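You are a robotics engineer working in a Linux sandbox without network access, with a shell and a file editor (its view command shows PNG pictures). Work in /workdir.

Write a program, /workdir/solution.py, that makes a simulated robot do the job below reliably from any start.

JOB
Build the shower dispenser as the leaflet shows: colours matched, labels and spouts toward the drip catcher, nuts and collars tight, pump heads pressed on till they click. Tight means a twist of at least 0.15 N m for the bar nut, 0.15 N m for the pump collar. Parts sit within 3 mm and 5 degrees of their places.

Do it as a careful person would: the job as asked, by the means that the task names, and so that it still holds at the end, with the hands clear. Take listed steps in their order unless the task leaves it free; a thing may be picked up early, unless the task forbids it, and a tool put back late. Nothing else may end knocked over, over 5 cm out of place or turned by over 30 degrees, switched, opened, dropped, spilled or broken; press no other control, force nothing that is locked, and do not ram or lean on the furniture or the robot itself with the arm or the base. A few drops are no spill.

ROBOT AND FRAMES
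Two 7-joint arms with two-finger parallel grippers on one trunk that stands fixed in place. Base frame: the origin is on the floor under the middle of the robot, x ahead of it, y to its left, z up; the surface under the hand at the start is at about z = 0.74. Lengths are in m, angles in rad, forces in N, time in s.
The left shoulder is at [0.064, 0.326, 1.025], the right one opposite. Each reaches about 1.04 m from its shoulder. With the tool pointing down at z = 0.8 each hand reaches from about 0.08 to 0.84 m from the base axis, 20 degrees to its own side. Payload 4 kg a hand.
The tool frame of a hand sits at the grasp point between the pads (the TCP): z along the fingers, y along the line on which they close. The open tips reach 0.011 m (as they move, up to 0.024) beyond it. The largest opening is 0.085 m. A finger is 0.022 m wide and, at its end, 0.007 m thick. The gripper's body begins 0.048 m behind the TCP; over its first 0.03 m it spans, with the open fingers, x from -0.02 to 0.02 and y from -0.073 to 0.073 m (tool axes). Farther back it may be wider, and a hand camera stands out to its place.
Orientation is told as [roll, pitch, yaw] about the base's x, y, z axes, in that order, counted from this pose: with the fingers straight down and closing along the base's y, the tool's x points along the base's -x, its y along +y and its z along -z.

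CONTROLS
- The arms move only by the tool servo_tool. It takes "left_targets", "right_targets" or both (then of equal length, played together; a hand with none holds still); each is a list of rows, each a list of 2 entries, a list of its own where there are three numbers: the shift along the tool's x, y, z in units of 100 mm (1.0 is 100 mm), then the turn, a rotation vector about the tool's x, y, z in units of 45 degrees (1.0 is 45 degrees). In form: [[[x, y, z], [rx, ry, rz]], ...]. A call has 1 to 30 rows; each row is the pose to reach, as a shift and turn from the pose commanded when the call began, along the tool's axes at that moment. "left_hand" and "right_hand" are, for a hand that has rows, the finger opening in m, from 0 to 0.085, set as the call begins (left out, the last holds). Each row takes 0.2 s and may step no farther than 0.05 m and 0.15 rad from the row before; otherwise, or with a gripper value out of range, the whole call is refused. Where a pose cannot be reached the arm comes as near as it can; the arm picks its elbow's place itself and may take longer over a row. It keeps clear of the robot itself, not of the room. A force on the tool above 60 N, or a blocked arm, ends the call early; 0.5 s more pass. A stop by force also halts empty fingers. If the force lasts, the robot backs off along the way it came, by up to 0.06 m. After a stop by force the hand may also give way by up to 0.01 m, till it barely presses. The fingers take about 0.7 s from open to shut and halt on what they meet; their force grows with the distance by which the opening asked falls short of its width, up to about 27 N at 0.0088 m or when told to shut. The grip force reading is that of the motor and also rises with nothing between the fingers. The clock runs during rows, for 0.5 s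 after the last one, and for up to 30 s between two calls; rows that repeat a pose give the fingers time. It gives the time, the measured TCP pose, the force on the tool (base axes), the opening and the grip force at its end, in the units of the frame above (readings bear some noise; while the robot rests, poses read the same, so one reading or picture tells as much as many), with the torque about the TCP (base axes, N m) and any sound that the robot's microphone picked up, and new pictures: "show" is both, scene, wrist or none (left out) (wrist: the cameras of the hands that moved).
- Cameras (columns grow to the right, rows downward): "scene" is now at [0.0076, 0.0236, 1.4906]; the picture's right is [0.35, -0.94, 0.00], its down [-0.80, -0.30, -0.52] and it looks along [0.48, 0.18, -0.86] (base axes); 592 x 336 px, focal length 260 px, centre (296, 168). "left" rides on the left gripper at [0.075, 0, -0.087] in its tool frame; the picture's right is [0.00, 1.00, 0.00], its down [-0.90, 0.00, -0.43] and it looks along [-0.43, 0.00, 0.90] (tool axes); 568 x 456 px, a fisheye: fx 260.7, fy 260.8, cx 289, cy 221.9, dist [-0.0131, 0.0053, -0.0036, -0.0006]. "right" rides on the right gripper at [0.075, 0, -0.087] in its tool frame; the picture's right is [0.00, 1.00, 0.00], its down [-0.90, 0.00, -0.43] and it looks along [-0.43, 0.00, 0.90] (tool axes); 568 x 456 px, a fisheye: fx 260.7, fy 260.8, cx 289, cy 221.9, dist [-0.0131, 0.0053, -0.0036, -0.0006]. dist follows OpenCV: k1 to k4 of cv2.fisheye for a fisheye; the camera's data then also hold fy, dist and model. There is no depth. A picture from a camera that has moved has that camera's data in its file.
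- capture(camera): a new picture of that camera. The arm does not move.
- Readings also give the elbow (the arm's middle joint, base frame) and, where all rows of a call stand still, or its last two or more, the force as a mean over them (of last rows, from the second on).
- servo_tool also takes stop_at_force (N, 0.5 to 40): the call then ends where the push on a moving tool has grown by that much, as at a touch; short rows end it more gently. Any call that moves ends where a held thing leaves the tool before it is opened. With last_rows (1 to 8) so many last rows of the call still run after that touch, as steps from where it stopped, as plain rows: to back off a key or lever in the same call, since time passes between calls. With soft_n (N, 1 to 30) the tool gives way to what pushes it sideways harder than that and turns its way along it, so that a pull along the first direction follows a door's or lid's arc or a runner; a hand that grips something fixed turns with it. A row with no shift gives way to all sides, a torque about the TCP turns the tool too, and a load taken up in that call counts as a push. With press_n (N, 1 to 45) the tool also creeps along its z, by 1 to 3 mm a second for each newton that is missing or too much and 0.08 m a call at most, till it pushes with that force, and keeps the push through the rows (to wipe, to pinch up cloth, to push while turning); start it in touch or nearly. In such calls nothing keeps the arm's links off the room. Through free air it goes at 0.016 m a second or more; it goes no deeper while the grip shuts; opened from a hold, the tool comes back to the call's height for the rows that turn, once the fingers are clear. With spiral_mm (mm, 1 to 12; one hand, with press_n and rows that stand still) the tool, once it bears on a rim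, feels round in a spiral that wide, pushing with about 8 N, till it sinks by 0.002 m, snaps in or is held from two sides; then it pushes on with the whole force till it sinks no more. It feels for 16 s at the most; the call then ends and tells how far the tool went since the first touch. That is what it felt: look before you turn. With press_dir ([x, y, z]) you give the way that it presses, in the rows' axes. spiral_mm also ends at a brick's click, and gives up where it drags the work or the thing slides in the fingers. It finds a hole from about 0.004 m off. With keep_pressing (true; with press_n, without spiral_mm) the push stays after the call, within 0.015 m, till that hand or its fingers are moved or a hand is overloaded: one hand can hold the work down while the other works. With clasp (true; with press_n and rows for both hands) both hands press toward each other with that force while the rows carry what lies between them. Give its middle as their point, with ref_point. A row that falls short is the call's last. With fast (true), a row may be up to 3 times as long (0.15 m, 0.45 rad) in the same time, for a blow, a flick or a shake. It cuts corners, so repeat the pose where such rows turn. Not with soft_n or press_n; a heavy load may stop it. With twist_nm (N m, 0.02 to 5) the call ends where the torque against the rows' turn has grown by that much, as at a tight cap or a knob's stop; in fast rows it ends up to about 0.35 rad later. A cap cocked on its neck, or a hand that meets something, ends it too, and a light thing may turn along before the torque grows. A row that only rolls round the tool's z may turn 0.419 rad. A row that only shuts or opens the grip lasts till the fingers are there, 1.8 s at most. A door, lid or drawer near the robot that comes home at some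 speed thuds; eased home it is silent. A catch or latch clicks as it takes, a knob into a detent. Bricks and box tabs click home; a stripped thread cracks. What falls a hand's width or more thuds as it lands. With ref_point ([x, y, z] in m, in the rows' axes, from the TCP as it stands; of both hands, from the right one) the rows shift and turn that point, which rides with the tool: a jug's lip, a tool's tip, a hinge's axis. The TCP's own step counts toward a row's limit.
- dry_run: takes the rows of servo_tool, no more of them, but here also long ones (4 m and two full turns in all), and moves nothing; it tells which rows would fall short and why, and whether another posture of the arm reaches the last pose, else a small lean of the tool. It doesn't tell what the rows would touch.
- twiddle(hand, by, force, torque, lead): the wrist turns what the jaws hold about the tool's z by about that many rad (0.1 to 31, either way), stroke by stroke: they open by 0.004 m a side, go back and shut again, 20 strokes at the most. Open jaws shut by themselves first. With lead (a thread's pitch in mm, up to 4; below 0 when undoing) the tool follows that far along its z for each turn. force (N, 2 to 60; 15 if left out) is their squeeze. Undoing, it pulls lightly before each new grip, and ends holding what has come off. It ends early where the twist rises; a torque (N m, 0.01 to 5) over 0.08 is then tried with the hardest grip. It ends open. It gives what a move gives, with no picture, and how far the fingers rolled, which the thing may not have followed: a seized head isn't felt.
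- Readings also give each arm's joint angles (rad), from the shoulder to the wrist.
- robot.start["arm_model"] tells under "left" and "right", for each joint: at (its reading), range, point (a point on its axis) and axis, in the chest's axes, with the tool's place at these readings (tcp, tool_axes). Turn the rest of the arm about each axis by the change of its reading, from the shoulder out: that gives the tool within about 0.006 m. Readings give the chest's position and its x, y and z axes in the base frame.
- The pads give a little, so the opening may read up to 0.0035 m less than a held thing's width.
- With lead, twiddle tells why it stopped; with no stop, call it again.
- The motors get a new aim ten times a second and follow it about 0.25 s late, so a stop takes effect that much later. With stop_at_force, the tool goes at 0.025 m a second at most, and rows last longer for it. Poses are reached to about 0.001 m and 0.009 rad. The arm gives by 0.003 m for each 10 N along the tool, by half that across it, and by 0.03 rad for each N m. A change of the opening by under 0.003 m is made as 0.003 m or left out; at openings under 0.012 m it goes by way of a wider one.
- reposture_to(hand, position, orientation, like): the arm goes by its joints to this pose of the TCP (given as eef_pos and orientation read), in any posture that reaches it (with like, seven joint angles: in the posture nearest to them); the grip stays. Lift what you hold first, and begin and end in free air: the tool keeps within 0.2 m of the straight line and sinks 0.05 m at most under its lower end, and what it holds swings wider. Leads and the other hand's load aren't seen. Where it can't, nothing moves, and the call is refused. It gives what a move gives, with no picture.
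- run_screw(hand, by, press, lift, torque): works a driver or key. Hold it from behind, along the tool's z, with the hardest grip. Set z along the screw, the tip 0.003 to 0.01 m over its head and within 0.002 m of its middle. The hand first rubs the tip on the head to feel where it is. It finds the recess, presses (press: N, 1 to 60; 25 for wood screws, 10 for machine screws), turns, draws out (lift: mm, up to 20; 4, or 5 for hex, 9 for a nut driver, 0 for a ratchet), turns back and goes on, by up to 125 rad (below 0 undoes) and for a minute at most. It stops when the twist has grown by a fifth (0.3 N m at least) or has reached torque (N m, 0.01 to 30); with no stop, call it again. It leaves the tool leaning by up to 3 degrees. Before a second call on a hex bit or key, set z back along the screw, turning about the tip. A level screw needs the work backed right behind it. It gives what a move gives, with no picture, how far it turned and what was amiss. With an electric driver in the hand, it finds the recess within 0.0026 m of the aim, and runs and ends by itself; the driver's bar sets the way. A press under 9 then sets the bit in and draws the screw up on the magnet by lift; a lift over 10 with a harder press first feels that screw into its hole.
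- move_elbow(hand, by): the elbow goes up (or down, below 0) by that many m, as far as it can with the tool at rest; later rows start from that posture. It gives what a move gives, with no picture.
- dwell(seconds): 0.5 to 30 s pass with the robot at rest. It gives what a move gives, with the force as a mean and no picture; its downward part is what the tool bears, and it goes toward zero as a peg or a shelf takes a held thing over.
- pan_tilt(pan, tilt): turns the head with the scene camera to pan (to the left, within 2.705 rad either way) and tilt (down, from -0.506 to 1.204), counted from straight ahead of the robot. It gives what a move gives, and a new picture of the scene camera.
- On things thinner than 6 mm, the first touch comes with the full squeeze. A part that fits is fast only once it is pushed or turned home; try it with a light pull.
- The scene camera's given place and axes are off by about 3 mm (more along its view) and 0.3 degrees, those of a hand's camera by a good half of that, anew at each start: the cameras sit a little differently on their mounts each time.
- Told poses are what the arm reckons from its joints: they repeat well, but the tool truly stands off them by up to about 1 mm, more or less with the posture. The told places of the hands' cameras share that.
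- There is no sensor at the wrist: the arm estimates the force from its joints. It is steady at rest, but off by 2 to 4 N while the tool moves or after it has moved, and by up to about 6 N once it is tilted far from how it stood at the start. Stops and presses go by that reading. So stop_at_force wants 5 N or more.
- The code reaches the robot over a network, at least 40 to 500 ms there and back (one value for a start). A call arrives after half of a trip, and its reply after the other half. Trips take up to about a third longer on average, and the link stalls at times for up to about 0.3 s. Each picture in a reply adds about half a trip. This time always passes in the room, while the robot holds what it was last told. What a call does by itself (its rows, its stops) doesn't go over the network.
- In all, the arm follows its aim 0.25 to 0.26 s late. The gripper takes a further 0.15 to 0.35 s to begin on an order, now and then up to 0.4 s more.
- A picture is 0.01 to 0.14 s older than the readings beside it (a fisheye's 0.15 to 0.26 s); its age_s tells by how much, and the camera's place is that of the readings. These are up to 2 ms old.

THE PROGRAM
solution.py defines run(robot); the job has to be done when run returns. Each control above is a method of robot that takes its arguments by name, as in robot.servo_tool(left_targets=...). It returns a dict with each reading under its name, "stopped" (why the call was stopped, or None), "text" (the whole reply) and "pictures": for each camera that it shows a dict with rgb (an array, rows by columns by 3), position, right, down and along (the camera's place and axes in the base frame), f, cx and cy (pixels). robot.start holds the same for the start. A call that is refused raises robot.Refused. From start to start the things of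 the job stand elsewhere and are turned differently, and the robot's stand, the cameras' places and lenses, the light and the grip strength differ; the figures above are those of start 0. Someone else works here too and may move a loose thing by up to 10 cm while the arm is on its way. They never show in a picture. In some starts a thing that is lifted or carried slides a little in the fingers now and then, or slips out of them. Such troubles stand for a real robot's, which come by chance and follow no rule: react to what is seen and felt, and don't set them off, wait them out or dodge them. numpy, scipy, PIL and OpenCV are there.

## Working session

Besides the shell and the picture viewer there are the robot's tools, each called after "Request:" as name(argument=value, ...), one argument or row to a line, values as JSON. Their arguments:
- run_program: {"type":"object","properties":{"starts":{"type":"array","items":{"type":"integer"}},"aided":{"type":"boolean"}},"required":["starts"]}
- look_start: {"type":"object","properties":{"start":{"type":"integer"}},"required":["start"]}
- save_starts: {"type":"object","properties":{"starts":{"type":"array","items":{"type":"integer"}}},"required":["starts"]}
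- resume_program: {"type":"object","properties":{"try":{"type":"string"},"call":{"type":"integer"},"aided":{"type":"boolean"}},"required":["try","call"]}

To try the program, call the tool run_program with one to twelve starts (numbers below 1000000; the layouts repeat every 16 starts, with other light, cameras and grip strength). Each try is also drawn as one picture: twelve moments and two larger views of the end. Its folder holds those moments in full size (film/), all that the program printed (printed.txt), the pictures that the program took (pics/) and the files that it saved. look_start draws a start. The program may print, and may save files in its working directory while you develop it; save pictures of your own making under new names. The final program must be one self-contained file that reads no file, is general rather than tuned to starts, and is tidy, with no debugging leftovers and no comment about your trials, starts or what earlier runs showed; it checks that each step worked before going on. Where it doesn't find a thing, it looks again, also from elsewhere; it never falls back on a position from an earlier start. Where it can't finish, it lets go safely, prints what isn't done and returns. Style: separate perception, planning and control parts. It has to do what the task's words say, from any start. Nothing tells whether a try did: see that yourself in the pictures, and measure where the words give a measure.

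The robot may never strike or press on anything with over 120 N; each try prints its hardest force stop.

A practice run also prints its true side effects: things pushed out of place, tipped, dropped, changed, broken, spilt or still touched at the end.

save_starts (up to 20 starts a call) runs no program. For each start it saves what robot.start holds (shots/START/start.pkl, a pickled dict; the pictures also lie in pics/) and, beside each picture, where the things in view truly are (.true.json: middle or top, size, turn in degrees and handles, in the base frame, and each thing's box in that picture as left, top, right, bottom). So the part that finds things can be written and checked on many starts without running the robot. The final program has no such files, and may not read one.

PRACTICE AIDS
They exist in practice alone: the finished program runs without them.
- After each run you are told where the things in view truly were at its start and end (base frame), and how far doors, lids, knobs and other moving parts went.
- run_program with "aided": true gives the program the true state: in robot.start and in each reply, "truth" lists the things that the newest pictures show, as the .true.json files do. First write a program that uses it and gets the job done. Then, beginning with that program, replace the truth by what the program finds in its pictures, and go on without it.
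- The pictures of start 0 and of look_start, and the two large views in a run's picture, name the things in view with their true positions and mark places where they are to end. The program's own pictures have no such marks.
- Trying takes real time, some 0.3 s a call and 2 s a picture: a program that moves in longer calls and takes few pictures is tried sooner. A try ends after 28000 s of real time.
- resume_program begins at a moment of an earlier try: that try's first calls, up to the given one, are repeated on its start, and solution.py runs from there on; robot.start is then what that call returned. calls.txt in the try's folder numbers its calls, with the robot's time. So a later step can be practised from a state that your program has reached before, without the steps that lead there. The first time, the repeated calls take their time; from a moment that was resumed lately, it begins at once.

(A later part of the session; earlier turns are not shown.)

Request:
run_program(
  starts=[48,53,56,63],
  aided=true,
)

```text
start 48: the program ran to its end; ended at 139 s after 36 calls; force stops 0; side effects: none; picture: runs/026_start48/film.png
truly, at the start (base frame, m): dispenser stand middle [0.419, 0.263, 0.804], turned 69.0 degrees; drip catcher middle [0.416, 0.569, 0.753], turned -90.0 degrees; locking bar middle [0.341, 0.569, 0.76], turned -90.0 degrees; shampoo flask middle [0.506, 0.484, 0.808], turned -90.0 degrees; marker ring middle [0.327, -0.02, 0.748], turned -90.0 degrees; pump core middle [0.545, 0.02, 0.812], turned -90.0 degrees; conditioner flask middle [0.506, 0.654, 0.808], turned -90.0 degrees; marker ring middle [0.327, -0.085, 0.748], turned -90.0 degrees; pump core middle [0.545, -0.05, 0.812], turned -90.0 degrees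; shower gel flask middle [0.506, 0.569, 0.808], turned -90.0 degrees; marker ring middle [0.327, 0.045, 0.748], turned -90.0 degrees; pump core middle [0.545, -0.12, 0.812], turned -90.0 degrees; bar nut middle [0.327, -0.148, 0.75], turned -90.0 degrees; bar nut middle [0.392, -0.148, 0.75], turned -90.0 degrees; pump collar middle [0.392, 0.045, 0.753], turned -90.0 degrees; pump head middle [0.46, 0.012, 0.755], turned -90.0 degrees
truly, at the end (base frame, m): dispenser stand middle [0.419, 0.263, 0.804], turned 69.0 degrees; drip catcher middle [0.416, 0.501, 0.757], turned -98.0 degrees; locking bar middle [0.341, 0.569, 0.76], turned -90.0 degrees; shampoo flask middle [0.506, 0.484, 0.808], turned -90.0 degrees; marker ring middle [0.327, -0.02, 0.748], turned -90.0 degrees; pump core middle [0.545, 0.02, 0.812], turned -90.0 degrees; conditioner flask middle [0.506, 0.654, 0.808], turned -90.0 degrees; marker ring middle [0.327, -0.085, 0.748], turned -90.0 degrees; pump core middle [0.545, -0.05, 0.812], turned -90.0 degrees; shower gel flask middle [0.506, 0.569, 0.808], turned -90.0 degrees; marker ring middle [0.327, 0.045, 0.748], turned -90.0 degrees; pump core middle [0.545, -0.12, 0.812], turned -90.0 degrees; bar nut middle [0.327, -0.148, 0.75], turned -90.0 degrees; bar nut middle [0.392, -0.148, 0.75], turned -90.0 degrees; pump collar middle [0.392, 0.045, 0.753], turned -90.0 degrees; pump head middle [0.46, 0.012, 0.755], turned -90.0 degrees
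Traceback (most recent call last):
  File "solution.py", line 2169, in run
    try: _run(TAPE)
         ~~~~^^^^^^
  File "solution.py", line 2071, in run
    builder.build()
    ~~~~~~~~~~~~~^^
  File "solution.py", line 2204, in _build
    persist(self.install, step, tries=9)
    ~~~~~~~^^^^^^^^^^^^^^^^^^^^^^^^^^^^^
  File "solution.py", line 1907, in persist
    return action(*arguments)
  File "solution.py", line 2137, in outer
    first(*a, **k); return inner(*a, **k)
                           ~~~~~^^^^^^^^^
  File "solution.py", line 1952, in install
    self.pick(part, self.scene.start(step))
    ~~~~~~~~~^^^^^^^^^^^^^^^^^^^^^^^^^^^^^^
  File "solution.py", line 2132, in outer
    r = inner(*a, **k); after(r, *a, **k); return r
  File "solution.py", line 1977, in pick
    view = self.scout.spot(thing)
  File "solution.py", line 1813, in spot
    self.find_again(thing)
    ~~~~~~~~~~~~~~~^^^^^^^
  File "solution.py", line 1730, in find_again
    if self.find_fallen(thing, low, high):
       ~~~~~~~~~~~~~~~~^^^^^^^^^^^^^^^^^^
  File "solution.py", line 2132, in outer
    r = inner(*a, **k); after(r, *a, **k); return r
  File "solution.py", line 2137, in outer
    first(*a, **k); return inner(*a, **k)
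                           ~~~~~^^^^^^^^^
  File "solution.py", line 1745, in find_fallen
    floors = [TRAY + 0.003] + [stand_top] * (size < 0.04)
                              ~~~~~~~~~~~~^~~~~~~~~~~~~~~
TypeError: can't multiply sequence by non-int of type 'numpy.bool'

start 53: the program ran to its end; ended at 140 s after 36 calls; force stops 0; side effects: none; picture: runs/026_start53/film.png
truly, at the start (base frame, m): dispenser stand middle [0.463, 0.141, 0.804], turned -153.0 degrees; drip catcher middle [0.468, 0.455, 0.753], turned -90.0 degrees; locking bar middle [0.393, 0.455, 0.76], turned -90.0 degrees; shampoo flask middle [0.559, 0.371, 0.808], turned -90.0 degrees; marker ring middle [0.377, -0.12, 0.748], turned -90.0 degrees; pump core middle [0.595, -0.08, 0.812], turned -90.0 degrees; conditioner flask middle [0.558, 0.541, 0.808], turned -90.0 degrees; marker ring middle [0.377, -0.185, 0.748], turned -90.0 degrees; pump core middle [0.595, -0.15, 0.812], turned -90.0 degrees; shower gel flask middle [0.558, 0.456, 0.808], turned -90.0 degrees; marker ring middle [0.377, -0.055, 0.748], turned -90.0 degrees; pump core middle [0.595, -0.22, 0.812], turned -90.0 degrees; bar nut middle [0.377, -0.248, 0.75], turned -90.0 degrees; bar nut middle [0.442, -0.248, 0.75], turned -90.0 degrees; pump collar middle [0.442, -0.055, 0.753], turned -90.0 degrees; pump head middle [0.51, -0.088, 0.755], turned -90.0 degrees
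truly, at the end (base frame, m): dispenser stand middle [0.463, 0.141, 0.804], turned -153.0 degrees; drip catcher middle [0.374, 0.206, 0.757], turned -151.0 degrees; locking bar middle [0.393, 0.455, 0.76], turned -90.0 degrees; shampoo flask middle [0.559, 0.371, 0.808], turned -90.0 degrees; marker ring middle [0.377, -0.12, 0.748], turned -90.0 degrees; pump core middle [0.595, -0.08, 0.812], turned -90.0 degrees; conditioner flask middle [0.558, 0.541, 0.808], turned -90.0 degrees; marker ring middle [0.377, -0.185, 0.748], turned -90.0 degrees; pump core middle [0.595, -0.15, 0.812], turned -90.0 degrees; shower gel flask middle [0.558, 0.456, 0.808], turned -90.0 degrees; marker ring middle [0.377, -0.055, 0.748], turned -90.0 degrees; pump core middle [0.595, -0.22, 0.812], turned -90.0 degrees; bar nut middle [0.377, -0.248, 0.75], turned -90.0 degrees; bar nut middle [0.442, -0.248, 0.75], turned -90.0 degrees; pump collar middle [0.442, -0.055, 0.753], turned -90.0 degrees; pump head middle [0.51, -0.088, 0.755], turned -90.0 degrees
Traceback (most recent call last):
  File "solution.py", line 2169, in run
    try: _run(TAPE)
         ~~~~^^^^^^
  File "solution.py", line 2071, in run
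    builder.build()
    ~~~~~~~~~~~~~^^
  File "solution.py", line 2204, in _build
    persist(self.install, step, tries=9)
    ~~~~~~~^^^^^^^^^^^^^^^^^^^^^^^^^^^^^
  File "solution.py", line 1907, in persist
    return action(*arguments)
  File "solution.py", line 2137, in outer
    first(*a, **k); return inner(*a, **k)
                           ~~~~~^^^^^^^^^
  File "solution.py", line 1952, in install
    self.pick(part, self.scene.start(step))
    ~~~~~~~~~^^^^^^^^^^^^^^^^^^^^^^^^^^^^^^
  File "solution.py", line 2132, in outer
    r = inner(*a, **k); after(r, *a, **k); return r
  File "solution.py", line 1977, in pick
    view = self.scout.spot(thing)
  File "solution.py", line 1813, in spot
    self.find_again(thing)
    ~~~~~~~~~~~~~~~^^^^^^^
  File "solution.py", line 1730, in find_again
    if self.find_fallen(thing, low, high):
       ~~~~~~~~~~~~~~~~^^^^^^^^^^^^^^^^^^
  File "solution.py", line 2132, in outer
    r = inner(*a, **k); after(r, *a, **k); return r
  File "solution.py", line 2137, in outer
    first(*a, **k); return inner(*a, **k)
                           ~~~~~^^^^^^^^^
  File "solution.py", line 1745, in find_fallen
    floors = [TRAY + 0.003] + [stand_top] * (size < 0.04)
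                              ~~~~~~~~~~~~^~~~~~~~~~~~~~~
TypeError: can't multiply sequence by non-int of type 'numpy.bool'

start 56: the program ran to its end; ended at 139 s after 36 calls; force stops 0; side effects: none; picture: runs/026_start56/film.png
truly, at the start (base frame, m): dispenser stand middle [0.394, 0.202, 0.804], turned -169.0 degrees; drip catcher middle [0.367, 0.47, 0.753], turned -89.0 degrees; locking bar middle [0.292, 0.469, 0.76], turned -89.0 degrees; shampoo flask middle [0.459, 0.386, 0.808], turned -89.0 degrees; marker ring middle [0.281, -0.112, 0.748], turned -91.0 degrees; pump core middle [0.5, -0.076, 0.812], turned -91.0 degrees; conditioner flask middle [0.456, 0.556, 0.808], turned -89.0 degrees; marker ring middle [0.28, -0.177, 0.748], turned -91.0 degrees; pump core middle [0.498, -0.146, 0.812], turned -91.0 degrees; shower gel flask middle [0.457, 0.471, 0.808], turned -89.0 degrees; marker ring middle [0.282, -0.047, 0.748], turned -91.0 degrees; pump core middle [0.497, -0.216, 0.812], turned -91.0 degrees; bar nut middle [0.279, -0.24, 0.75], turned -91.0 degrees; bar nut middle [0.344, -0.241, 0.75], turned -91.0 degrees; pump collar middle [0.347, -0.048, 0.753], turned -91.0 degrees; pump head middle [0.414, -0.082, 0.755], turned -91.0 degrees
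truly, at the end (base frame, m): dispenser stand middle [0.394, 0.202, 0.804], turned -169.0 degrees; drip catcher middle [0.362, 0.371, 0.758], turned -119.0 degrees; locking bar middle [0.292, 0.469, 0.76], turned -89.0 degrees; shampoo flask middle [0.459, 0.386, 0.808], turned -89.0 degrees; marker ring middle [0.281, -0.112, 0.748], turned -91.0 degrees; pump core middle [0.5, -0.076, 0.812], turned -91.0 degrees; conditioner flask middle [0.456, 0.556, 0.808], turned -89.0 degrees; marker ring middle [0.28, -0.177, 0.748], turned -91.0 degrees; pump core middle [0.498, -0.146, 0.812], turned -91.0 degrees; shower gel flask middle [0.458, 0.471, 0.808], turned -89.0 degrees; marker ring middle [0.282, -0.047, 0.748], turned -91.0 degrees; pump core middle [0.497, -0.216, 0.812], turned -91.0 degrees; bar nut middle [0.279, -0.24, 0.75], turned -91.0 degrees; bar nut middle [0.344, -0.241, 0.75], turned -91.0 degrees; pump collar middle [0.347, -0.048, 0.753], turned -91.0 degrees; pump head middle [0.414, -0.082, 0.755], turned -91.0 degrees
Traceback (most recent call last):
  File "solution.py", line 2169, in run
    try: _run(TAPE)
         ~~~~^^^^^^
  File "solution.py", line 2071, in run
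    builder.build()
    ~~~~~~~~~~~~~^^
  File "solution.py", line 2204, in _build
    persist(self.install, step, tries=9)
    ~~~~~~~^^^^^^^^^^^^^^^^^^^^^^^^^^^^^
  File "solution.py", line 1907, in persist
    return action(*arguments)
  File "solution.py", line 2137, in outer
    first(*a, **k); return inner(*a, **k)
                           ~~~~~^^^^^^^^^
  File "solution.py", line 1952, in install
    self.pick(part, self.scene.start(step))
    ~~~~~~~~~^^^^^^^^^^^^^^^^^^^^^^^^^^^^^^
  File "solution.py", line 2132, in outer
    r = inner(*a, **k); after(r, *a, **k); return r
  File "solution.py", line 1977, in pick
    view = self.scout.spot(thing)
  File "solution.py", line 1813, in spot
    self.find_again(thing)
    ~~~~~~~~~~~~~~~^^^^^^^
  File "solution.py", line 1730, in find_again
    if self.find_fallen(thing, low, high):
       ~~~~~~~~~~~~~~~~^^^^^^^^^^^^^^^^^^
  File "solution.py", line 2132, in outer
    r = inner(*a, **k); after(r, *a, **k); return r
  File "solution.py", line 2137, in outer
    first(*a, **k); return inner(*a, **k)
                           ~~~~~^^^^^^^^^
  File "solution.py", line 1745, in find_fallen
    floors = [TRAY + 0.003] + [stand_top] * (size < 0.04)
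                              ~~~~~~~~~~~~^~~~~~~~~~~~~~~
TypeError: can't multiply sequence by non-int of type 'numpy.bool'

start 63: the program ran to its end; ended at 142 s after 36 calls; force stops 0; side effects: none; picture: runs/026_start63/film.png
truly, at the start (base frame, m): dispenser stand middle [0.516, 0.221, 0.804], turned -165.0 degrees; drip catcher middle [0.515, 0.541, 0.753], turned -87.0 degrees; locking bar middle [0.44, 0.537, 0.76], turned -87.0 degrees; shampoo flask middle [0.609, 0.46, 0.808], turned -87.0 degrees; marker ring middle [0.431, -0.058, 0.748], turned -94.0 degrees; pump core middle [0.651, -0.033, 0.812], turned -94.0 degrees; conditioner flask middle [0.601, 0.63, 0.808], turned -87.0 degrees; marker ring middle [0.426, -0.122, 0.748], turned -94.0 degrees; pump core middle [0.646, -0.103, 0.812], turned -94.0 degrees; shower gel flask middle [0.605, 0.545, 0.808], turned -87.0 degrees; marker ring middle [0.436, 0.007, 0.748], turned -94.0 degrees; pump core middle [0.641, -0.173, 0.812], turned -94.0 degrees; bar nut middle [0.422, -0.185, 0.75], turned -94.0 degrees; bar nut middle [0.487, -0.19, 0.75], turned -94.0 degrees; pump collar middle [0.5, 0.003, 0.753], turned -94.0 degrees; pump head middle [0.566, -0.035, 0.755], turned -94.0 degrees
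truly, at the end (base frame, m): dispenser stand middle [0.516, 0.221, 0.804], turned -165.0 degrees; drip catcher middle [0.494, 0.431, 0.758], turned -91.0 degrees; locking bar middle [0.44, 0.537, 0.76], turned -87.0 degrees; shampoo flask middle [0.609, 0.46, 0.808], turned -87.0 degrees; marker ring middle [0.431, -0.058, 0.748], turned -94.0 degrees; pump core middle [0.651, -0.033, 0.812], turned -94.0 degrees; conditioner flask middle [0.601, 0.63, 0.808], turned -87.0 degrees; marker ring middle [0.426, -0.122, 0.748], turned -94.0 degrees; pump core middle [0.646, -0.103, 0.812], turned -94.0 degrees; shower gel flask middle [0.605, 0.545, 0.808], turned -87.0 degrees; marker ring middle [0.436, 0.007, 0.748], turned -94.0 degrees; pump core middle [0.641, -0.173, 0.812], turned -94.0 degrees; bar nut middle [0.422, -0.185, 0.75], turned -94.0 degrees; bar nut middle [0.487, -0.19, 0.75], turned -94.0 degrees; pump collar middle [0.5, 0.003, 0.753], turned -94.0 degrees; pump head middle [0.566, -0.035, 0.755], turned -94.0 degrees
Traceback (most recent call last):
  File "solution.py", line 2169, in run
    try: _run(TAPE)
         ~~~~^^^^^^
  File "solution.py", line 2071, in run
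    builder.build()
    ~~~~~~~~~~~~~^^
  File "solution.py", line 2204, in _build
    persist(self.install, step, tries=9)
    ~~~~~~~^^^^^^^^^^^^^^^^^^^^^^^^^^^^^
  File "solution.py", line 1907, in persist
    return action(*arguments)
  File "solution.py", line 2137, in outer
    first(*a, **k); return inner(*a, **k)
                           ~~~~~^^^^^^^^^
  File "solution.py", line 1952, in install
    self.pick(part, self.scene.start(step))
    ~~~~~~~~~^^^^^^^^^^^^^^^^^^^^^^^^^^^^^^
  File "solution.py", line 2132, in outer
    r = inner(*a, **k); after(r, *a, **k); return r
  File "solution.py", line 1977, in pick
    view = self.scout.spot(thing)
  File "solution.py", line 1813, in spot
    self.find_again(thing)
    ~~~~~~~~~~~~~~~^^^^^^^
  File "solution.py", line 1730, in find_again
    if self.find_fallen(thing, low, high):
       ~~~~~~~~~~~~~~~~^^^^^^^^^^^^^^^^^^
  File "solution.py", line 2132, in outer
    r = inner(*a, **k); after(r, *a, **k); return r
  File "solution.py", line 2137, in outer
    first(*a, **k); return inner(*a, **k)
                           ~~~~~^^^^^^^^^
  File "solution.py", line 1745, in find_fallen
    floors = [TRAY + 0.003] + [stand_top] * (size < 0.04)
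                              ~~~~~~~~~~~~^~~~~~~~~~~~~~~
TypeError: can't multiply sequence by non-int of type 'numpy.bool'
```

```bash
cd /workdir; ls; ls src dev; wc -l src/*; cat dev/build; cat dev/extra.py dev/extra_inject.py
```

```text
dev
exp
old
pics
runs
shots
solution.py
src
start0
tab.py
dev:
base.py
build
cal.pkl
cal0.py
extra.py
extra_drops.py
extra_inject.py
hooks.py
inhand.pkl
lib.py
mont.py
py
replay.py
show.py
sub.py
sum.py
t_offsets.py
t_survey.py
tape.py
view.py

src:
a_geometry.py
b_kit.py
c_perception.py
d_planning.py
e_control.py
f_job.py
   331 src/a_geometry.py
   226 src/b_kit.py
   468 src/c_perception.py
   389 src/d_planning.py
   145 src/e_control.py
   515 src/f_job.py
  2074 total
#!/bin/bash
# dev/build            -> with harness;  dev/build final -> clean;  dev/build RUN CALL -> harness, resuming
cd /workdir
if [ "$1" = final ]; then cat src/[a-f]_*.py > solution.py; exit; fi
R=None; [ -n "$1" ] && R="('/workdir/runs/$1', $2)"
{ cat src/[a-f]_*.py dev/hooks.py; echo "RESUME = $R"; [ -f dev/extra.py ] && cat dev/extra.py; } > solution.py
python3 -c "import solution" 
STEPS = DROPPED = range(5)
RNG = None; PENDING = [False]; DONE = set()
_travel = Carrier.travel
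def travel(self, goal, **options):
    if self.load and PENDING[0] and goal is not None:
        PENDING[0] = False
        here = self.arm.commanded
        z = max(self.scene.planner().relief.cruise_height(self.bulk(), here, goal), goal.position[2])
        self.move(here.at_height(z))
        a, b = np.r_[here.position[:2], z, here[1:]], np.r_[goal.position[:2], z, goal[1:]]
        share = RNG.uniform(0.0, 0.9); p = a + share * (b - a); self.move(Hand(p[:3], *p[3:]))
        q = p + (b - p) * min(1, 0.16 / (np.linalg.norm((b - p)[:3]) + 1e-6))
        say(f'DROP {self.load.thing.kind.name} share {share:.2f} at', p[:3])
        self.arm.move(Hand(q[:3], *q[3:]), opening=min(self.load.span + 0.012, .085))
        self.move(opening=0.0, hold=4)
    return _travel(self, goal, **options)
Carrier.travel = travel
def _build(self):
    global RNG
    right = Arm(self.robot, "right")
    right.move(right.hand.at_height(max(right.hand.position[2], 1.15)))
    right.move(right.hand.at((0.25, -0.58, 1.15)))
    self.carrier.untangle()
    steps = leaflet(self.scout.find_everything())
    RNG = np.random.default_rng(int(self.scene.stand.position[0] * 1e7))
    for k in STEPS:
        step = steps[k]; PENDING[0] = k in DROPPED
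        try:
            persist(self.install, step, tries=9)
            self.scene.fitted(self.part, step); say('RESULT ok', step)
        except Setback as e:
            say('RESULT FAILED', step, e)
            if self.carrier.load:
                try: self.carrier.put_back()
                except Setback: self.carrier.load = None
            if self.part in self.scene.loose: self.part.colour = 'given up'
        self.begin_step()
    self.steps = []
Builder.build = _build
RNG = None; PENDING = [False]; DONE = set()
_travel = Carrier.travel
def travel(self, goal, **options):
    if self.load and PENDING[0] and goal is not None:
        PENDING[0] = False
        here = self.arm.commanded
        z = max(self.scene.planner().relief.cruise_height(self.bulk(), here, goal), goal.position[2])
        self.move(here.at_height(z))
        a, b = np.r_[here.position[:2], z, here[1:]], np.r_[goal.position[:2], z, goal[1:]]
        share = RNG.uniform(0.0, 0.9); p = a + share * (b - a); self.move(Hand(p[:3], *p[3:]))
        q = p + (b - p) * min(1, 0.16 / (np.linalg.norm((b - p)[:3]) + 1e-6))
        say(f'DROP {self.load.thing.kind.name} share {share:.2f} at', p[:3])
        self.arm.move(Hand(q[:3], *q[3:]), opening=min(self.load.span + 0.012, .085))
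        self.move(opening=0.0, hold=4)
    return _travel(self, goal, **options)
Carrier.travel = travel
def _build(self):
    global RNG
    right = Arm(self.robot, "right")
    right.move(right.hand.at_height(max(right.hand.position[2], 1.15)))
    right.move(right.hand.at((0.25, -0.58, 1.15)))
    self.carrier.untangle()
    steps = leaflet(self.scout.find_everything())
    RNG = np.random.default_rng(int(self.scene.stand.position[0] * 1e7))
    for k in STEPS:
        step = steps[k]; PENDING[0] = k in DROPPED
        try:
            persist(self.install, step, tries=9)
            self.scene.fitted(self.part, step); say('RESULT ok', step)
        except Setback as e:
            say('RESULT FAILED', step, e)
            if self.carrier.load:
                try: self.carrier.put_back()
                except Setback: self.carrier.load = None
            if self.part in self.scene.loose: self.part.colour = 'given up'
        self.begin_step()
    self.steps = []
Builder.build = _build
```

```bash
cd /workdir; cat src/a_geometry* src/b_kit*
```

```text
"""Builds the shower dispenser with the left arm, guided by its hand camera.

Sections: geometry, the kit, perception, planning, control, the job.
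Lengths are in m, angles in rad, forces in N; poses are 4 x 4 matrices.
"""
from dataclasses import dataclass
from functools import lru_cache
from itertools import product
from typing import NamedTuple

import cv2
import numpy as np
from scipy.fft import fft2, ifft2
from scipy.optimize import least_squares
from scipy.spatial.transform import Rotation

# =============================================================================
# Geometry
# =============================================================================

UP = np.array([0.0, 0.0, 1.0])
FINGERS_DOWN = np.diag([-1.0, 1.0, -1.0])
TURN = 2 * np.pi


def wrap(angle, period=TURN):
    return (angle + period / 2) % period - period / 2


def heading(yaw):
    return np.array([np.cos(yaw), np.sin(yaw), 0.0])


def bearing(vector):
    return np.arctan2(vector[1], vector[0])


def turned(rotation_vector):
    return Rotation.from_rotvec(rotation_vector).as_matrix()


def turn_of(matrix):
    return Rotation.from_matrix(matrix).as_rotvec()


def frame(position=(0, 0, 0), axes=np.eye(3)):
    pose = np.eye(4)
    pose[:3, :3], pose[:3, 3] = axes, position
    return pose


def upright(position, yaw=0.0):
    return frame(position, turned(UP * yaw))


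def inverse(pose):
    return np.linalg.inv(pose)


def carry(pose, points):
    """Points given in a frame, expressed in the frame's parent."""
    return np.asarray(points) @ pose[:3, :3].T + pose[:3, 3]


def nudged(pose, twist):
    """The pose shifted by twist[:3] and turned about its origin by twist[3:]."""
    return frame(pose[:3, 3] + twist[:3], turned(twist[3:]) @ pose[:3, :3])


def yaw_of(pose):
    return bearing(pose[:3, 0])


def tilt_of(pose):
    return np.arccos(np.clip(pose[2, 2], -1, 1))


def at_height(point, z):
    return np.array([point[0], point[1], z])


def spacing(a, b):
    """Horizontal distance between two points."""
    return np.hypot(a[0] - b[0], a[1] - b[1])


class Hand(NamedTuple):
    """A pose of the tool. Yaw is counted on through whole turns; a positive
    pitch leans the wrist away from the camera's side, about the closing axis."""
    position: np.ndarray
    yaw: float
    pitch: float = 0.0
    roll: float = 0.0

    @property
    def pose(self):
        axes = Rotation.from_euler("xyz", [self.roll, self.pitch, self.yaw]).as_matrix()
        return frame(self.position, axes @ FINGERS_DOWN)

    def at(self, position):
        return self._replace(position=np.asarray(position, float))

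    def raised(self, by):
        return self.at(self.position + UP * by)

    def at_height(self, z):
        return self.at(at_height(self.position, z))


def hand_of(pose, yaw_near):
    roll, pitch, yaw = Rotation.from_matrix(pose[:3, :3] @ FINGERS_DOWN).as_euler("xyz")
    return Hand(pose[:3, 3], yaw_near + wrap(yaw - yaw_near), pitch, roll)


class Block(NamedTuple):
    """An upright prism with a rounded rectangle for its outline."""
    length: float
    width: float
    bottom: float
    top: float
    corner: float = 0.0
    x: float = 0.0
    y: float = 0.0
    holes: tuple = ()       # (offset along x, radius) of round holes through it
    sharp: bool = True      # whether its edges show well in a picture

    def shifted(self, by):
        return self._replace(x=self.x + by[0], y=self.y + by[1],
                             bottom=self.bottom + by[2], top=self.top + by[2])

    def margin(self, points):
        """How far outside the outline the points lie, seen from above."""
        x, y = points[..., 0] - self.x, points[..., 1] - self.y
        a = np.abs(x) - self.length / 2 + self.corner
        b = np.abs(y) - self.width / 2 + self.corner
        side = (np.hypot(np.maximum(a, 0), np.maximum(b, 0))
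                + np.minimum(np.maximum(a, b), 0) - self.corner)
        for offset, radius in self.holes:
            side = np.maximum(side, radius - np.hypot(x - offset, y))
        return side

    def skin(self, pitch=0.006):
        """Points spread over the block's surface."""
        sizes = np.array([self.length, self.width, self.top - self.bottom])
        axes = [np.linspace(-size / 2, size / 2, 2 + int(size / pitch)) for size in sizes]
        grid = np.stack(np.meshgrid(*axes), -1).reshape(-1, 3)
        points = grid + (self.x, self.y, (self.bottom + self.top) / 2)
        margin = self.margin(points)
        outer = (margin > -pitch) | np.isclose(np.abs(grid[:, 2]), sizes[2] / 2)
        return np.vstack([points[outer & (margin < 0.001)], self.corners()])

    def corners(self):
        """Points whose hull is the block, with round corners as polygons."""
        angles = (np.arange(16) + 0.5) * TURN / 16
        c, s = np.cos(angles), np.sin(angles)
        x = self.x + np.sign(c) * (self.length / 2 - self.corner) + c * self.corner
        y = self.y + np.sign(s) * (self.width / 2 - self.corner) + s * self.corner
        return np.unique([(a, b, z) for a, b in zip(x, y) for z in (self.bottom, self.top)], axis=0)

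    def rim(self):
        """Edge samples round the top face and its holes."""
        a, b = self.length / 2 - self.corner, self.width / 2 - self.corner
        wall, pieces = self.top - self.bottom, []
        for k, (sx, sy) in enumerate(((1, 1), (-1, 1), (-1, -1), (1, -1))):
            centre = np.array([self.x + sx * a, self.y + sy * b, self.top])
            start = centre + self.corner * heading((k + 1) * TURN / 4)
            side = 2 * (b if k % 2 else a) * heading((k + 2) * TURN / 4)
            pieces += [arc(centre, self.corner, wall, k * TURN / 4, TURN / 4),
                       segment(start, start + side, wall)]
        for offset, radius in self.holes:
            hole = arc([self.x + offset, self.y, self.top], radius, wall)
            hole[:, OUTWARD] *= -1
            pieces.append(hole)
        return np.vstack(pieces)


def disc(radius, bottom, top, bore=0.0, **more):
    return Block(2 * radius, 2 * radius, bottom, top, radius,
                 holes=((0.0, bore),) if bore else (), **more)


# An edge sample is a row: its point, the edge's direction, the direction away
# from the material, the height of the wall under it, the length it stands for.
POINT, ALONG, OUTWARD, WALL, SHARE = slice(0, 3), slice(3, 6), slice(6, 9), 9, 10


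def arc(centre, radius, wall, start=0.0, sweep=TURN):
    count = int(np.ceil(radius * sweep / 0.0015))
    angles = start + (np.arange(count) + 0.5) * sweep / max(count, 1)
    rows = [[*(centre + radius * heading(a)), *heading(a + TURN / 4), *heading(a),
             wall, radius * sweep / count] for a in angles]
    return np.reshape(rows, (-1, 11))


def circles(z, *radii):
    return [arc([0, 0, z], radius, 0) for radius in radii]


def segment(start, end, wall):
    """A straight edge with the material on its left."""
    run = np.subtract(end, start)
    length = np.linalg.norm(run)
    count = int(np.ceil(length / (0.002 if length < 0.06 else 0.004) - 1e-6))
    rows = [[*(start + run * (k + 0.5) / count), *run / length,
             *heading(bearing(run) - TURN / 4), wall, length / count] for k in range(count)]
    return np.reshape(rows, (-1, 11))


def flanks(x, y, bottom, top):
    """The two upright edges of an outline seen from the side of +x."""
    return np.vstack([segment([x, side * y, bottom], [x, side * y, top], 0) for side in (-1, 1)])


class Shape:
    """A rigid body: blocks for its bulk, edge samples for its look."""

    def __init__(self, blocks, edges=(), period=TURN):
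        self.blocks = list(blocks)
        self.period = period    # the turn after which it looks the same; 0 if round
        self.top = max(block.top for block in self.blocks)
        self.hull = np.vstack([block.corners() for block in self.blocks])
        self.middle = (self.hull.min(axis=0) + self.hull.max(axis=0)) / 2
        self.radius = np.hypot(*self.hull[:, :2].T).max()
        self.drawn = list(edges)
        self.edges = np.vstack([np.zeros((0, 11)), *self.drawn,
                                *(block.rim() for block in self.blocks if block.sharp)])
        self.edge_length = self.edges[:, SHARE].sum()

    def with_parts(self, parts):
        """This shape together with others, given as (shape, offset)."""
        blocks, edges = list(self.blocks), list(self.drawn)
        for shape, offset in parts:
            blocks += [block.shifted(offset) for block in shape.blocks]
            edges += [rows + np.r_[offset, np.zeros(8)] for rows in shape.drawn]
        return Shape(blocks, edges, self.period)

    def showing(self, *edges):
        """The same bulk with other edge samples."""
        return Shape([block._replace(sharp=False) for block in self.blocks], edges, self.period)

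    def look(self, eye, close=False):
        """The edge samples that an eye above can see, and how clearly each shows.
        Seen close up, the feet of the walls show well too."""
        edges, sight = self.edges, eye - self.edges[:, POINT]
        feet = edges - np.outer(edges[:, WALL], np.r_[UP, np.zeros(8)])
        walled = np.sum(sight * edges[:, OUTWARD], axis=1) > 0
        normals = np.cross(sight, edges[:, ALONG])
        subtended = (walled * edges[:, WALL] * np.abs(normals[:, 2])
                     / np.linalg.norm(normals, axis=1) / np.linalg.norm(sight, axis=1))
        weights = np.r_[np.where(subtended > 0.002, 0.4, 1.0),
                        (subtended > 0.011) * (1.0 if close else 0.3 * (edges[:, WALL] < 0.02))]
        edges, shown = np.vstack([edges, feet]), weights > 0
        shown[shown] = self.shows(edges[shown, POINT], eye)
        return edges[shown], weights[shown]

    def shows(self, points, eye):
        """Which points of its surface the shape leaves in sight of an eye above."""
        rays = (eye - points) / np.maximum(eye[2] - points[:, 2:], 0.001)
        shown = np.ones(len(points), bool)
        for block in self.blocks:
            low = np.maximum(block.bottom - points[:, 2], 0.0005)
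            high = block.top - points[:, 2]
            under = np.flatnonzero(shown & (high > low))
            rises = np.linspace(low[under], high[under], 2 + int((block.top - block.bottom) / 0.008))
            on_the_way = points[under] + rises[..., None] * rays[under]
            shown[under] = block.margin(on_the_way).min(axis=0) > -0.0002
        return shown


def basin(length, width, depth, corner, wall=0.003):
    """An open box."""
    blocks = [Block(length, width, 0, wall, corner, sharp=False)]
    for side in (-0.5, 0.5):
        blocks += [Block(wall, width - corner, 0, depth, x=side * (length - wall), sharp=False),
                   Block(length - corner, wall, 0, depth, y=side * (width - wall), sharp=False)]
    return Shape(blocks, [Block(length, width, 0, depth, corner).rim()],
                 TURN / 4 if length == width else np.pi)


class Solid:
    """How a body looks from any side: the outline of its convex lumps, each the
    hull of some blocks, and the rims on the faces that look up and down."""

    def __init__(self, lumps, upper=(), lower=(), period=TURN):
        self.lumps = [np.vstack([block.corners() for block in lump]) for lump in lumps]
        self.rims = [(side, rim) for side, rims in ((1, upper), (-1, lower)) for rim in rims]
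        self.period, self.hull = period, np.vstack(self.lumps)
        self.middle = (self.hull.min(axis=0) + self.hull.max(axis=0)) / 2
        self.radius = np.linalg.norm(self.hull - self.middle, axis=1).max()
        self.edge_length = 4 * self.radius

    def look(self, eye, close=False):
        """The edge samples that an eye can see, and how clearly each shows."""
        axes = np.linalg.svd([self.middle - eye])[2]

        def flat(points):
            depth, *across = axes @ (points - eye).T
            return (across / depth).T

        def covered(points, lumps):
            inside = np.zeros(len(points), bool)
            for corners in (flat(outlines[k]) for k in lumps):
                sides, rays = np.roll(corners, -1, axis=0) - corners, flat(points)[:, None] - corners
                inside |= np.all(sides[:, 0] * rays[..., 1] > sides[:, 1] * rays[..., 0], axis=1)
            return inside

        outlines = [lump[cv2.convexHull(flat(lump).astype(np.float32), returnPoints=False)[:, 0]]
                    for lump in self.lumps]
        every, pieces = range(len(outlines)), []
        for k, outline in enumerate(outlines):
            edges = polygon(outline)
            pieces.append((edges[~covered(edges[:, POINT], set(every) - {k})], 1.0))
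        for side, rim in self.rims:
            if side * (eye[2] - rim[0, 2]) > 0.3 * np.linalg.norm(eye - self.middle):
                nearer = [k for k in every if np.min(side * (self.lumps[k][:, 2] - rim[0, 2])) > -1e-4]
                pieces.append((rim[~covered(rim[:, POINT], nearer)], 0.7))
        return (np.vstack([edges for edges, _ in pieces]),
                np.concatenate([np.full(len(edges), weight) for edges, weight in pieces]))


def polygon(corners):
    """Edge samples all round a polygon in space."""
    runs = np.roll(corners, -1, axis=0) - corners
    lengths = np.linalg.norm(runs, axis=1)
    ends, count = np.cumsum(lengths), int(np.clip(lengths.sum() / 0.002, 8, 150))
    marks = (np.arange(count) + 0.5) * ends[-1] / count
    side = np.searchsorted(ends, marks)
    rows = np.zeros((count, 11))
    rows[:, ALONG], rows[:, SHARE] = runs[side] / lengths[side, None], ends[-1] / count
    rows[:, POINT] = corners[side] + rows[:, ALONG] * (marks - (ends - lengths)[side])[:, None]
    return rows


# =============================================================================
# The kit. Each shape has its origin at the middle of its foot, its length
# along x and its front (label, spout, the stand's catcher side) toward -y.
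# =============================================================================

TABLE = 0.740
TRAY = TABLE + 0.004
POCKETS = (-0.072, 0.0, 0.072)
POSTS = (-0.122, 0.122)
RACK_HOLES = tuple((x, 0, 0.004) for x in (-0.070, 0.0, 0.070))

WIDE_TRAY = basin(0.299, 0.279, 0.009, 0.008)
SQUARE_TRAY = basin(0.278, 0.278, 0.009, 0.008)
STAND = Shape([Block(0.2735, 0.1255, 0, 0.0105, 0.004, y=-0.027),
               Block(0.204, 0.060, 0.012, 0.025, sharp=False,
                     holes=tuple((x, 0.026) for x in POCKETS)),
               *(disc(0.006, 0.012, 0.109, x=x, sharp=False) for x in POSTS),
               *(disc(0.003, 0.109, 0.129, x=x) for x in POSTS)],
              [arc([x, 0, 0.0123], 0.016, 0) for x in POCKETS])
DOTS = STAND.showing(*STAND.drawn)
RACK = Shape([Block(0.210, 0.032, 0.099, 0.103),
              *(Block(0.006, 0.032, 0, 0.099, x=x, sharp=False) for x in (-0.102, 0.102))],
             period=np.pi)
CATCHER = basin(0.200, 0.034, 0.018, 0.005)
FLASK = Shape([Block(0.050, 0.050, 0, 0.089, 0.008),
               Block(0.040, 0.040, 0.089, 0.096, 0.008, sharp=False),
               disc(0.012, 0.096, 0.128, 0.0094)], period=TURN / 4)
BAR = Shape([Block(0.2675, 0.044, 0, 0.008, 0.001,
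                   holes=(*((x, 0.0142) for x in POCKETS), *((x, 0.0037) for x in POSTS)))],
            period=np.pi)
NUT = Shape([disc(0.007, 0, 0.003, sharp=False), disc(0.0121, 0.003, 0.013, 0.0035)], period=0)
RING = Shape([disc(0.0185, 0, 0.008, 0.0135)], period=0)
CORE = Shape([disc(0.0027, 0, 0.077, sharp=False), disc(0.008, 0.077, 0.100, sharp=False),
              disc(0.0125, 0.100, 0.1018), disc(0.0063, 0.1018, 0.1168),
              disc(0.003, 0.1168, 0.129)], period=0)
COLLAR = Shape([disc(0.0166, 0, 0.018, 0.0074, sharp=False)],
               [arc([0, 0, 0.018], 0.0166, 0.018), arc([0, 0, 0.018], 0.0074, 0)], period=0)
HEAD = Shape([disc(0.006, 0, 0.0125, sharp=False), disc(0.0114, 0.0125, 0.021, sharp=False),
              disc(0.0121, 0.021, 0.023), Block(0.008, 0.042, 0.014, 0.0195, y=-0.031, sharp=False)],
             [arc([0, 0, 0], 0.006, 0), arc([0, 0, 0.0125], 0.0114, 0),
              segment([-0.0058, -0.0125, 0.0205], [-0.0039, -0.0520, 0.0200], 0.006),
              segment([-0.0039, -0.0520, 0.0200], [0.0039, -0.0520, 0.0200], 0.006),
              segment([0.0039, -0.0520, 0.0200], [0.0058, -0.0125, 0.0205], 0.006)])

# How parts look to the camera of the hand that holds them, from the side of +x.
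HELD_FLASK = FLASK.showing(Block(0.050, 0.050, 0, 0, 0.008).rim(), flanks(0.0203, 0.0243, 0.006, 0.08),
                           disc(0.012, 0.128, 0.128, 0.0094).rim(), flanks(0.002, 0.012, 0.108, 0.126),
                           *(arc([-0.017, y, 0.090], 0.008, 0, start, TURN / 4)
                             for y, start in ((0.017, TURN / 4), (-0.017, TURN / 2))))
HELD_CORE = CORE.showing(CORE.edges, flanks(0, 0.0027, 0, 0.077), arc([0, 0, 0], 0.0027, 0),
                         flanks(0.001, 0.008, 0.079, 0.100), arc([0, 0, 0.077], 0.008, 0))

FULL_RACK = RACK.with_parts([(CORE, hole) for hole in RACK_HOLES])
COLOURS = ("orange", "green", "blue")       # in the order of their strongest channel

ACROSS, ANY_YAW = (0, np.pi), tuple(np.arange(24) * TURN / 24)
BESIDE_SPOUT = tuple(side * TURN / 4 + skew for side in (1, -1) for skew in (0, 0.6, -0.6))
ALL_ROUND = tuple(heading(yaw) for yaw in ANY_YAW)
ENDS, SIDES = ALL_ROUND[::12], ALL_ROUND[6::12]


class Rescue(NamedTuple):
    """How a part that has fallen is found, held and set down; all in its own frame."""
    solid: Solid
    waists: tuple                               # the points over which the pads may close
    closings: tuple = ALL_ROUND                 # the lines on which they may close
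    landings: tuple = (UP, *ALL_ROUND, -UP)     # what may point up when it is set down
    two_faced: bool = False                     # whether it is the same upside down


CATCHER_RESCUE = Rescue(
    Solid([CATCHER.blocks], [CATCHER.edges, Block(0.196, 0.030, 0, 0.018, 0.004).rim()],
          [Block(0.200, 0.034, 0, 0, 0.005).rim()], np.pi),
    tuple((x, 0, 0.009) for x in (0, -0.04, 0.04, -0.08, 0.08)), (*SIDES, UP, -UP), (UP, *ENDS, -UP))
FLASK_RESCUE = Rescue(
    Solid([[Block(0.050, 0.050, 0.005, 0.089, 0.008), Block(0.042, 0.042, 0, 0.096, 0.006)],
           FLASK.blocks[2:]], circles(0.128, 0.012, 0.0094), period=TURN / 4),
    ((0, 0, 0.068), (0, 0, 0.080), (0, 0, 0.045)), landings=(UP, *ALL_ROUND))
BAR_RESCUE = Rescue(
    Solid([BAR.blocks], [BAR.edges], [BAR.blocks[0]._replace(top=0).rim()], np.pi),
    tuple((x, 0, 0.005) for x in (0, -0.036, 0.036, -0.07, 0.07)), SIDES, (UP,), two_faced=True)
NUT_RESCUE = Rescue(
    Solid([[block] for block in NUT.blocks], circles(0.013, 0.0121, 0.0035),
          circles(0.003, 0.0121) + circles(0, 0.007, 0.0035), 0),
    ((0, 0, 0.008), (0, 0, 0.013)))
RING_RESCUE = Rescue(
    Solid([RING.blocks], circles(0.008, 0.0185, 0.0135), circles(0, 0.0185, 0.0135), 0),
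    ((0, 0, 0.005), (0, 0, 0.011)), landings=(UP, *ALL_ROUND), two_faced=True)
CORE_RESCUE = Rescue(
    Solid([[disc(0.0027, 0, 0.067)], [disc(0.0027, 0.067, 0.068), CORE.blocks[1]],
           *([block] for block in CORE.blocks[2:])], circles(0.1018, 0.0125), circles(0.1, 0.0125), 0),
    ((0, 0, 0.120),), landings=ALL_ROUND)
COLLAR_RESCUE = Rescue(
    Solid([COLLAR.blocks], circles(0.018, 0.0166, 0.0074),
          circles(0, 0.0166, 0.014) + circles(0.016, 0.0074), 0),
    ((0, 0, 0.009), (0, 0, 0.016)))
HEAD_RESCUE = Rescue(
    Solid([HEAD.blocks[:1], HEAD.blocks[1:3], [Block(0.0116, 0.001, 0.013, 0.0205, y=-0.010),
                                               Block(0.0078, 0.001, 0.0145, 0.020, y=-0.0515)]],
          circles(0.023, 0.0121), circles(0.0125, 0.0114) + circles(0, 0.006, 0.003)),
    ((0, 0, 0.017),), (*ENDS, *SIDES), (UP, *ENDS, -UP))


@dataclass(eq=False)
class Kind:
    """How things of one kind are found and, if they are parts, held and fitted."""
    name: str
    shape: Shape
    rests: tuple            # the poses in which it may lie, but for its place and yaw
    rescue: Rescue = None
    span: float = 0.0       # its width between the pads
    tips: float = 0.0       # the height over its foot down to which the fingers go
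    grips: tuple = ANY_YAW  # the yaws of the hand, relative to it, that suit it
    seatings: int = 24      # how many ways round it fits its seat
    entry: float = 0.0      # the height over its seat at which it may first touch
    caught: float = 0.0     # from this height over its seat, it drops in by itself
    guide: float = None     # over this height, the stand's edges at the seat guide it
    drive: float = 0.0      # the last stretch, by which it is screwed or pressed on
    lead: float = 0.0       # its thread's pitch
    paint: tuple = None     # the radius and height at which its colour shows
    stations: tuple = (0,)  # where along its length it may be held
    dip: float = 0.0        # how much lower than its tip a leaning finger's corner may go
    held: Shape = None      # its look in the hand, where that differs
    play: float = 0.003     # how far it may turn as the pads close on it

    @property
    def long(self):
        return self.shape.period == np.pi


def resting(*heights, tilt=0.0):
    return tuple(frame((0, 0, z), turned([tilt, 0, 0])) for z in heights)


CATCHERS = Kind("drip catcher", CATCHER, resting(TRAY), CATCHER_RESCUE, span=0.034, tips=0.009,
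                grips=ACROSS, seatings=2, entry=0.008, caught=0.0025,
                stations=(0, -0.021, 0.021, -0.042, 0.042))
FLASKS = Kind("flask", FLASK, resting(TRAY), FLASK_RESCUE, span=0.050, tips=0.071, grips=ANY_YAW[::6],
              seatings=1, entry=0.013, caught=0.008, guide=0.0, paint=(0.019, 0.092), held=HELD_FLASK)
BARS = Kind("bar", BAR, resting(TRAY + 0.012, TRAY), BAR_RESCUE, span=0.044, tips=0.0007,
            grips=ACROSS, seatings=2, entry=0.031, caught=0.012, stations=(0, -0.036, 0.036))
NUTS = Kind("nut", NUT, resting(TRAY), NUT_RESCUE, span=0.024, tips=0.0015,
            entry=0.012, caught=0.003, guide=0.11, drive=0.006, lead=0.001)
RINGS = Kind("ring", RING, resting(TRAY), RING_RESCUE, span=0.037, tips=0.0012,
             entry=0.023, caught=0.012, guide=0.13, paint=(0.016, 0.008))
CORES = Kind("pump core", CORE, resting(TRAY + 0.004), CORE_RESCUE, span=0.013, tips=0.104,
             entry=0.100, caught=0.015, guide=0.13, held=HELD_CORE)
COLLARS = Kind("collar", COLLAR, resting(TRAY), COLLAR_RESCUE, span=0.033, tips=0.0035,
               entry=0.042, caught=0.005, guide=0.13, drive=0.006, lead=0.002)
HEADS = Kind("pump head", HEAD, resting(TRAY, tilt=0.05) + resting(TRAY + 0.002, tilt=0.3), HEAD_RESCUE,
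             span=0.0246, tips=0.0105, grips=BESIDE_SPOUT, seatings=1,
             entry=0.012, caught=0.003, guide=0.15, drive=0.006, dip=0.0075, play=0.04)
STANDS = Kind("stand", STAND, resting(TABLE))
RACKS = Kind("rack of pump cores", FULL_RACK, resting(TRAY))
SQUARE_TRAYS = Kind("tray under the bar", SQUARE_TRAY, resting(TABLE))
WIDE_TRAYS = Kind("tray under the rack", WIDE_TRAY, resting(TABLE))


@dataclass(eq=False)
class Thing:
    """One thing on the table, and where it was last seen."""
    kind: Kind
    colour: str = None
    pose: np.ndarray = None
    shape: Shape = None
    fallen: bool = False    # whether it may lie any way up

    def __post_init__(self):
        self.shape = self.shape or self.kind.shape

    @property
    def position(self):
        return self.pose[:3, 3]

    @property
    def middle(self):
        return carry(self.pose, self.shape.middle)


class Step(NamedTuple):
    kind: Kind
    seat: tuple             # where its foot ends, in the stand's frame
    colour: str = None

    def __str__(self):
        return f"{self.colour or ''} {self.kind.name}".strip()


def leaflet(dot_colours):
    """The leaflet's steps in their order, given the colours of the stand's dots."""
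    columns = list(zip(POCKETS, dot_colours))
    return [Step(CATCHERS, (0, -0.0633, 0.012)),
            *(Step(FLASKS, (x, 0, 0.012), colour) for x, colour in columns),
            Step(BARS, (0, 0, 0.109)),
            *(Step(NUTS, (x, 0, 0.117)) for x in POSTS),
            *(Step(RINGS, (x, 0, 0.117), colour) for x, colour in columns),
            *(Step(CORES, (x, 0, 0.040)) for x in POCKETS),
            *(Step(COLLARS, (x, 0, 0.127)) for x in POCKETS),
            *(Step(HEADS, (x, 0, 0.157)) for x in POCKETS)]


CAMERA = np.array([0.075, 0.0, -0.087])     # in the tool frame


def tip_reach(opening):
    """How far the fingertips stand beyond the TCP; the fingers swing on links."""
    link = 0.05715
    return 0.011 + np.sqrt(link ** 2 - (opening / 2 - 0.0056) ** 2) - 0.766 * link


def hand_blocks(opening):
    """The gripper and its camera, in the tool frame."""
    tip, half, knuckle = tip_reach(opening), opening / 2, 0.069 - (0.085 - opening) ** 2
    blocks = [Block(0.016, 0.070, -0.055, -0.048), Block(0.040, 0.070, -0.100, -0.055),
              disc(0.040, -0.300, -0.098),
              Block(0.022, 0.040, -0.120, -0.080, x=-0.048),
              Block(0.060, 0.028, -0.125, -0.080, x=0.068),
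              Block(0.050, 0.094, -0.170, -0.130, x=0.055)]
    for side in (-1, 1):
        blocks += [Block(0.022, 0.008, tip - 0.038, tip, y=side * (half + 0.004)),
                   Block(0.039, 0.031, tip - 0.062, tip - 0.038, y=side * (half + 0.0155))]
        for outer, back in zip(np.linspace(half + 0.031, knuckle, 4)[1:], (0.053, 0.067, 0.082)):
            blocks.append(Block(0.027, 0.030, -0.092, tip - back, y=side * (outer - 0.015)))
    return blocks
```

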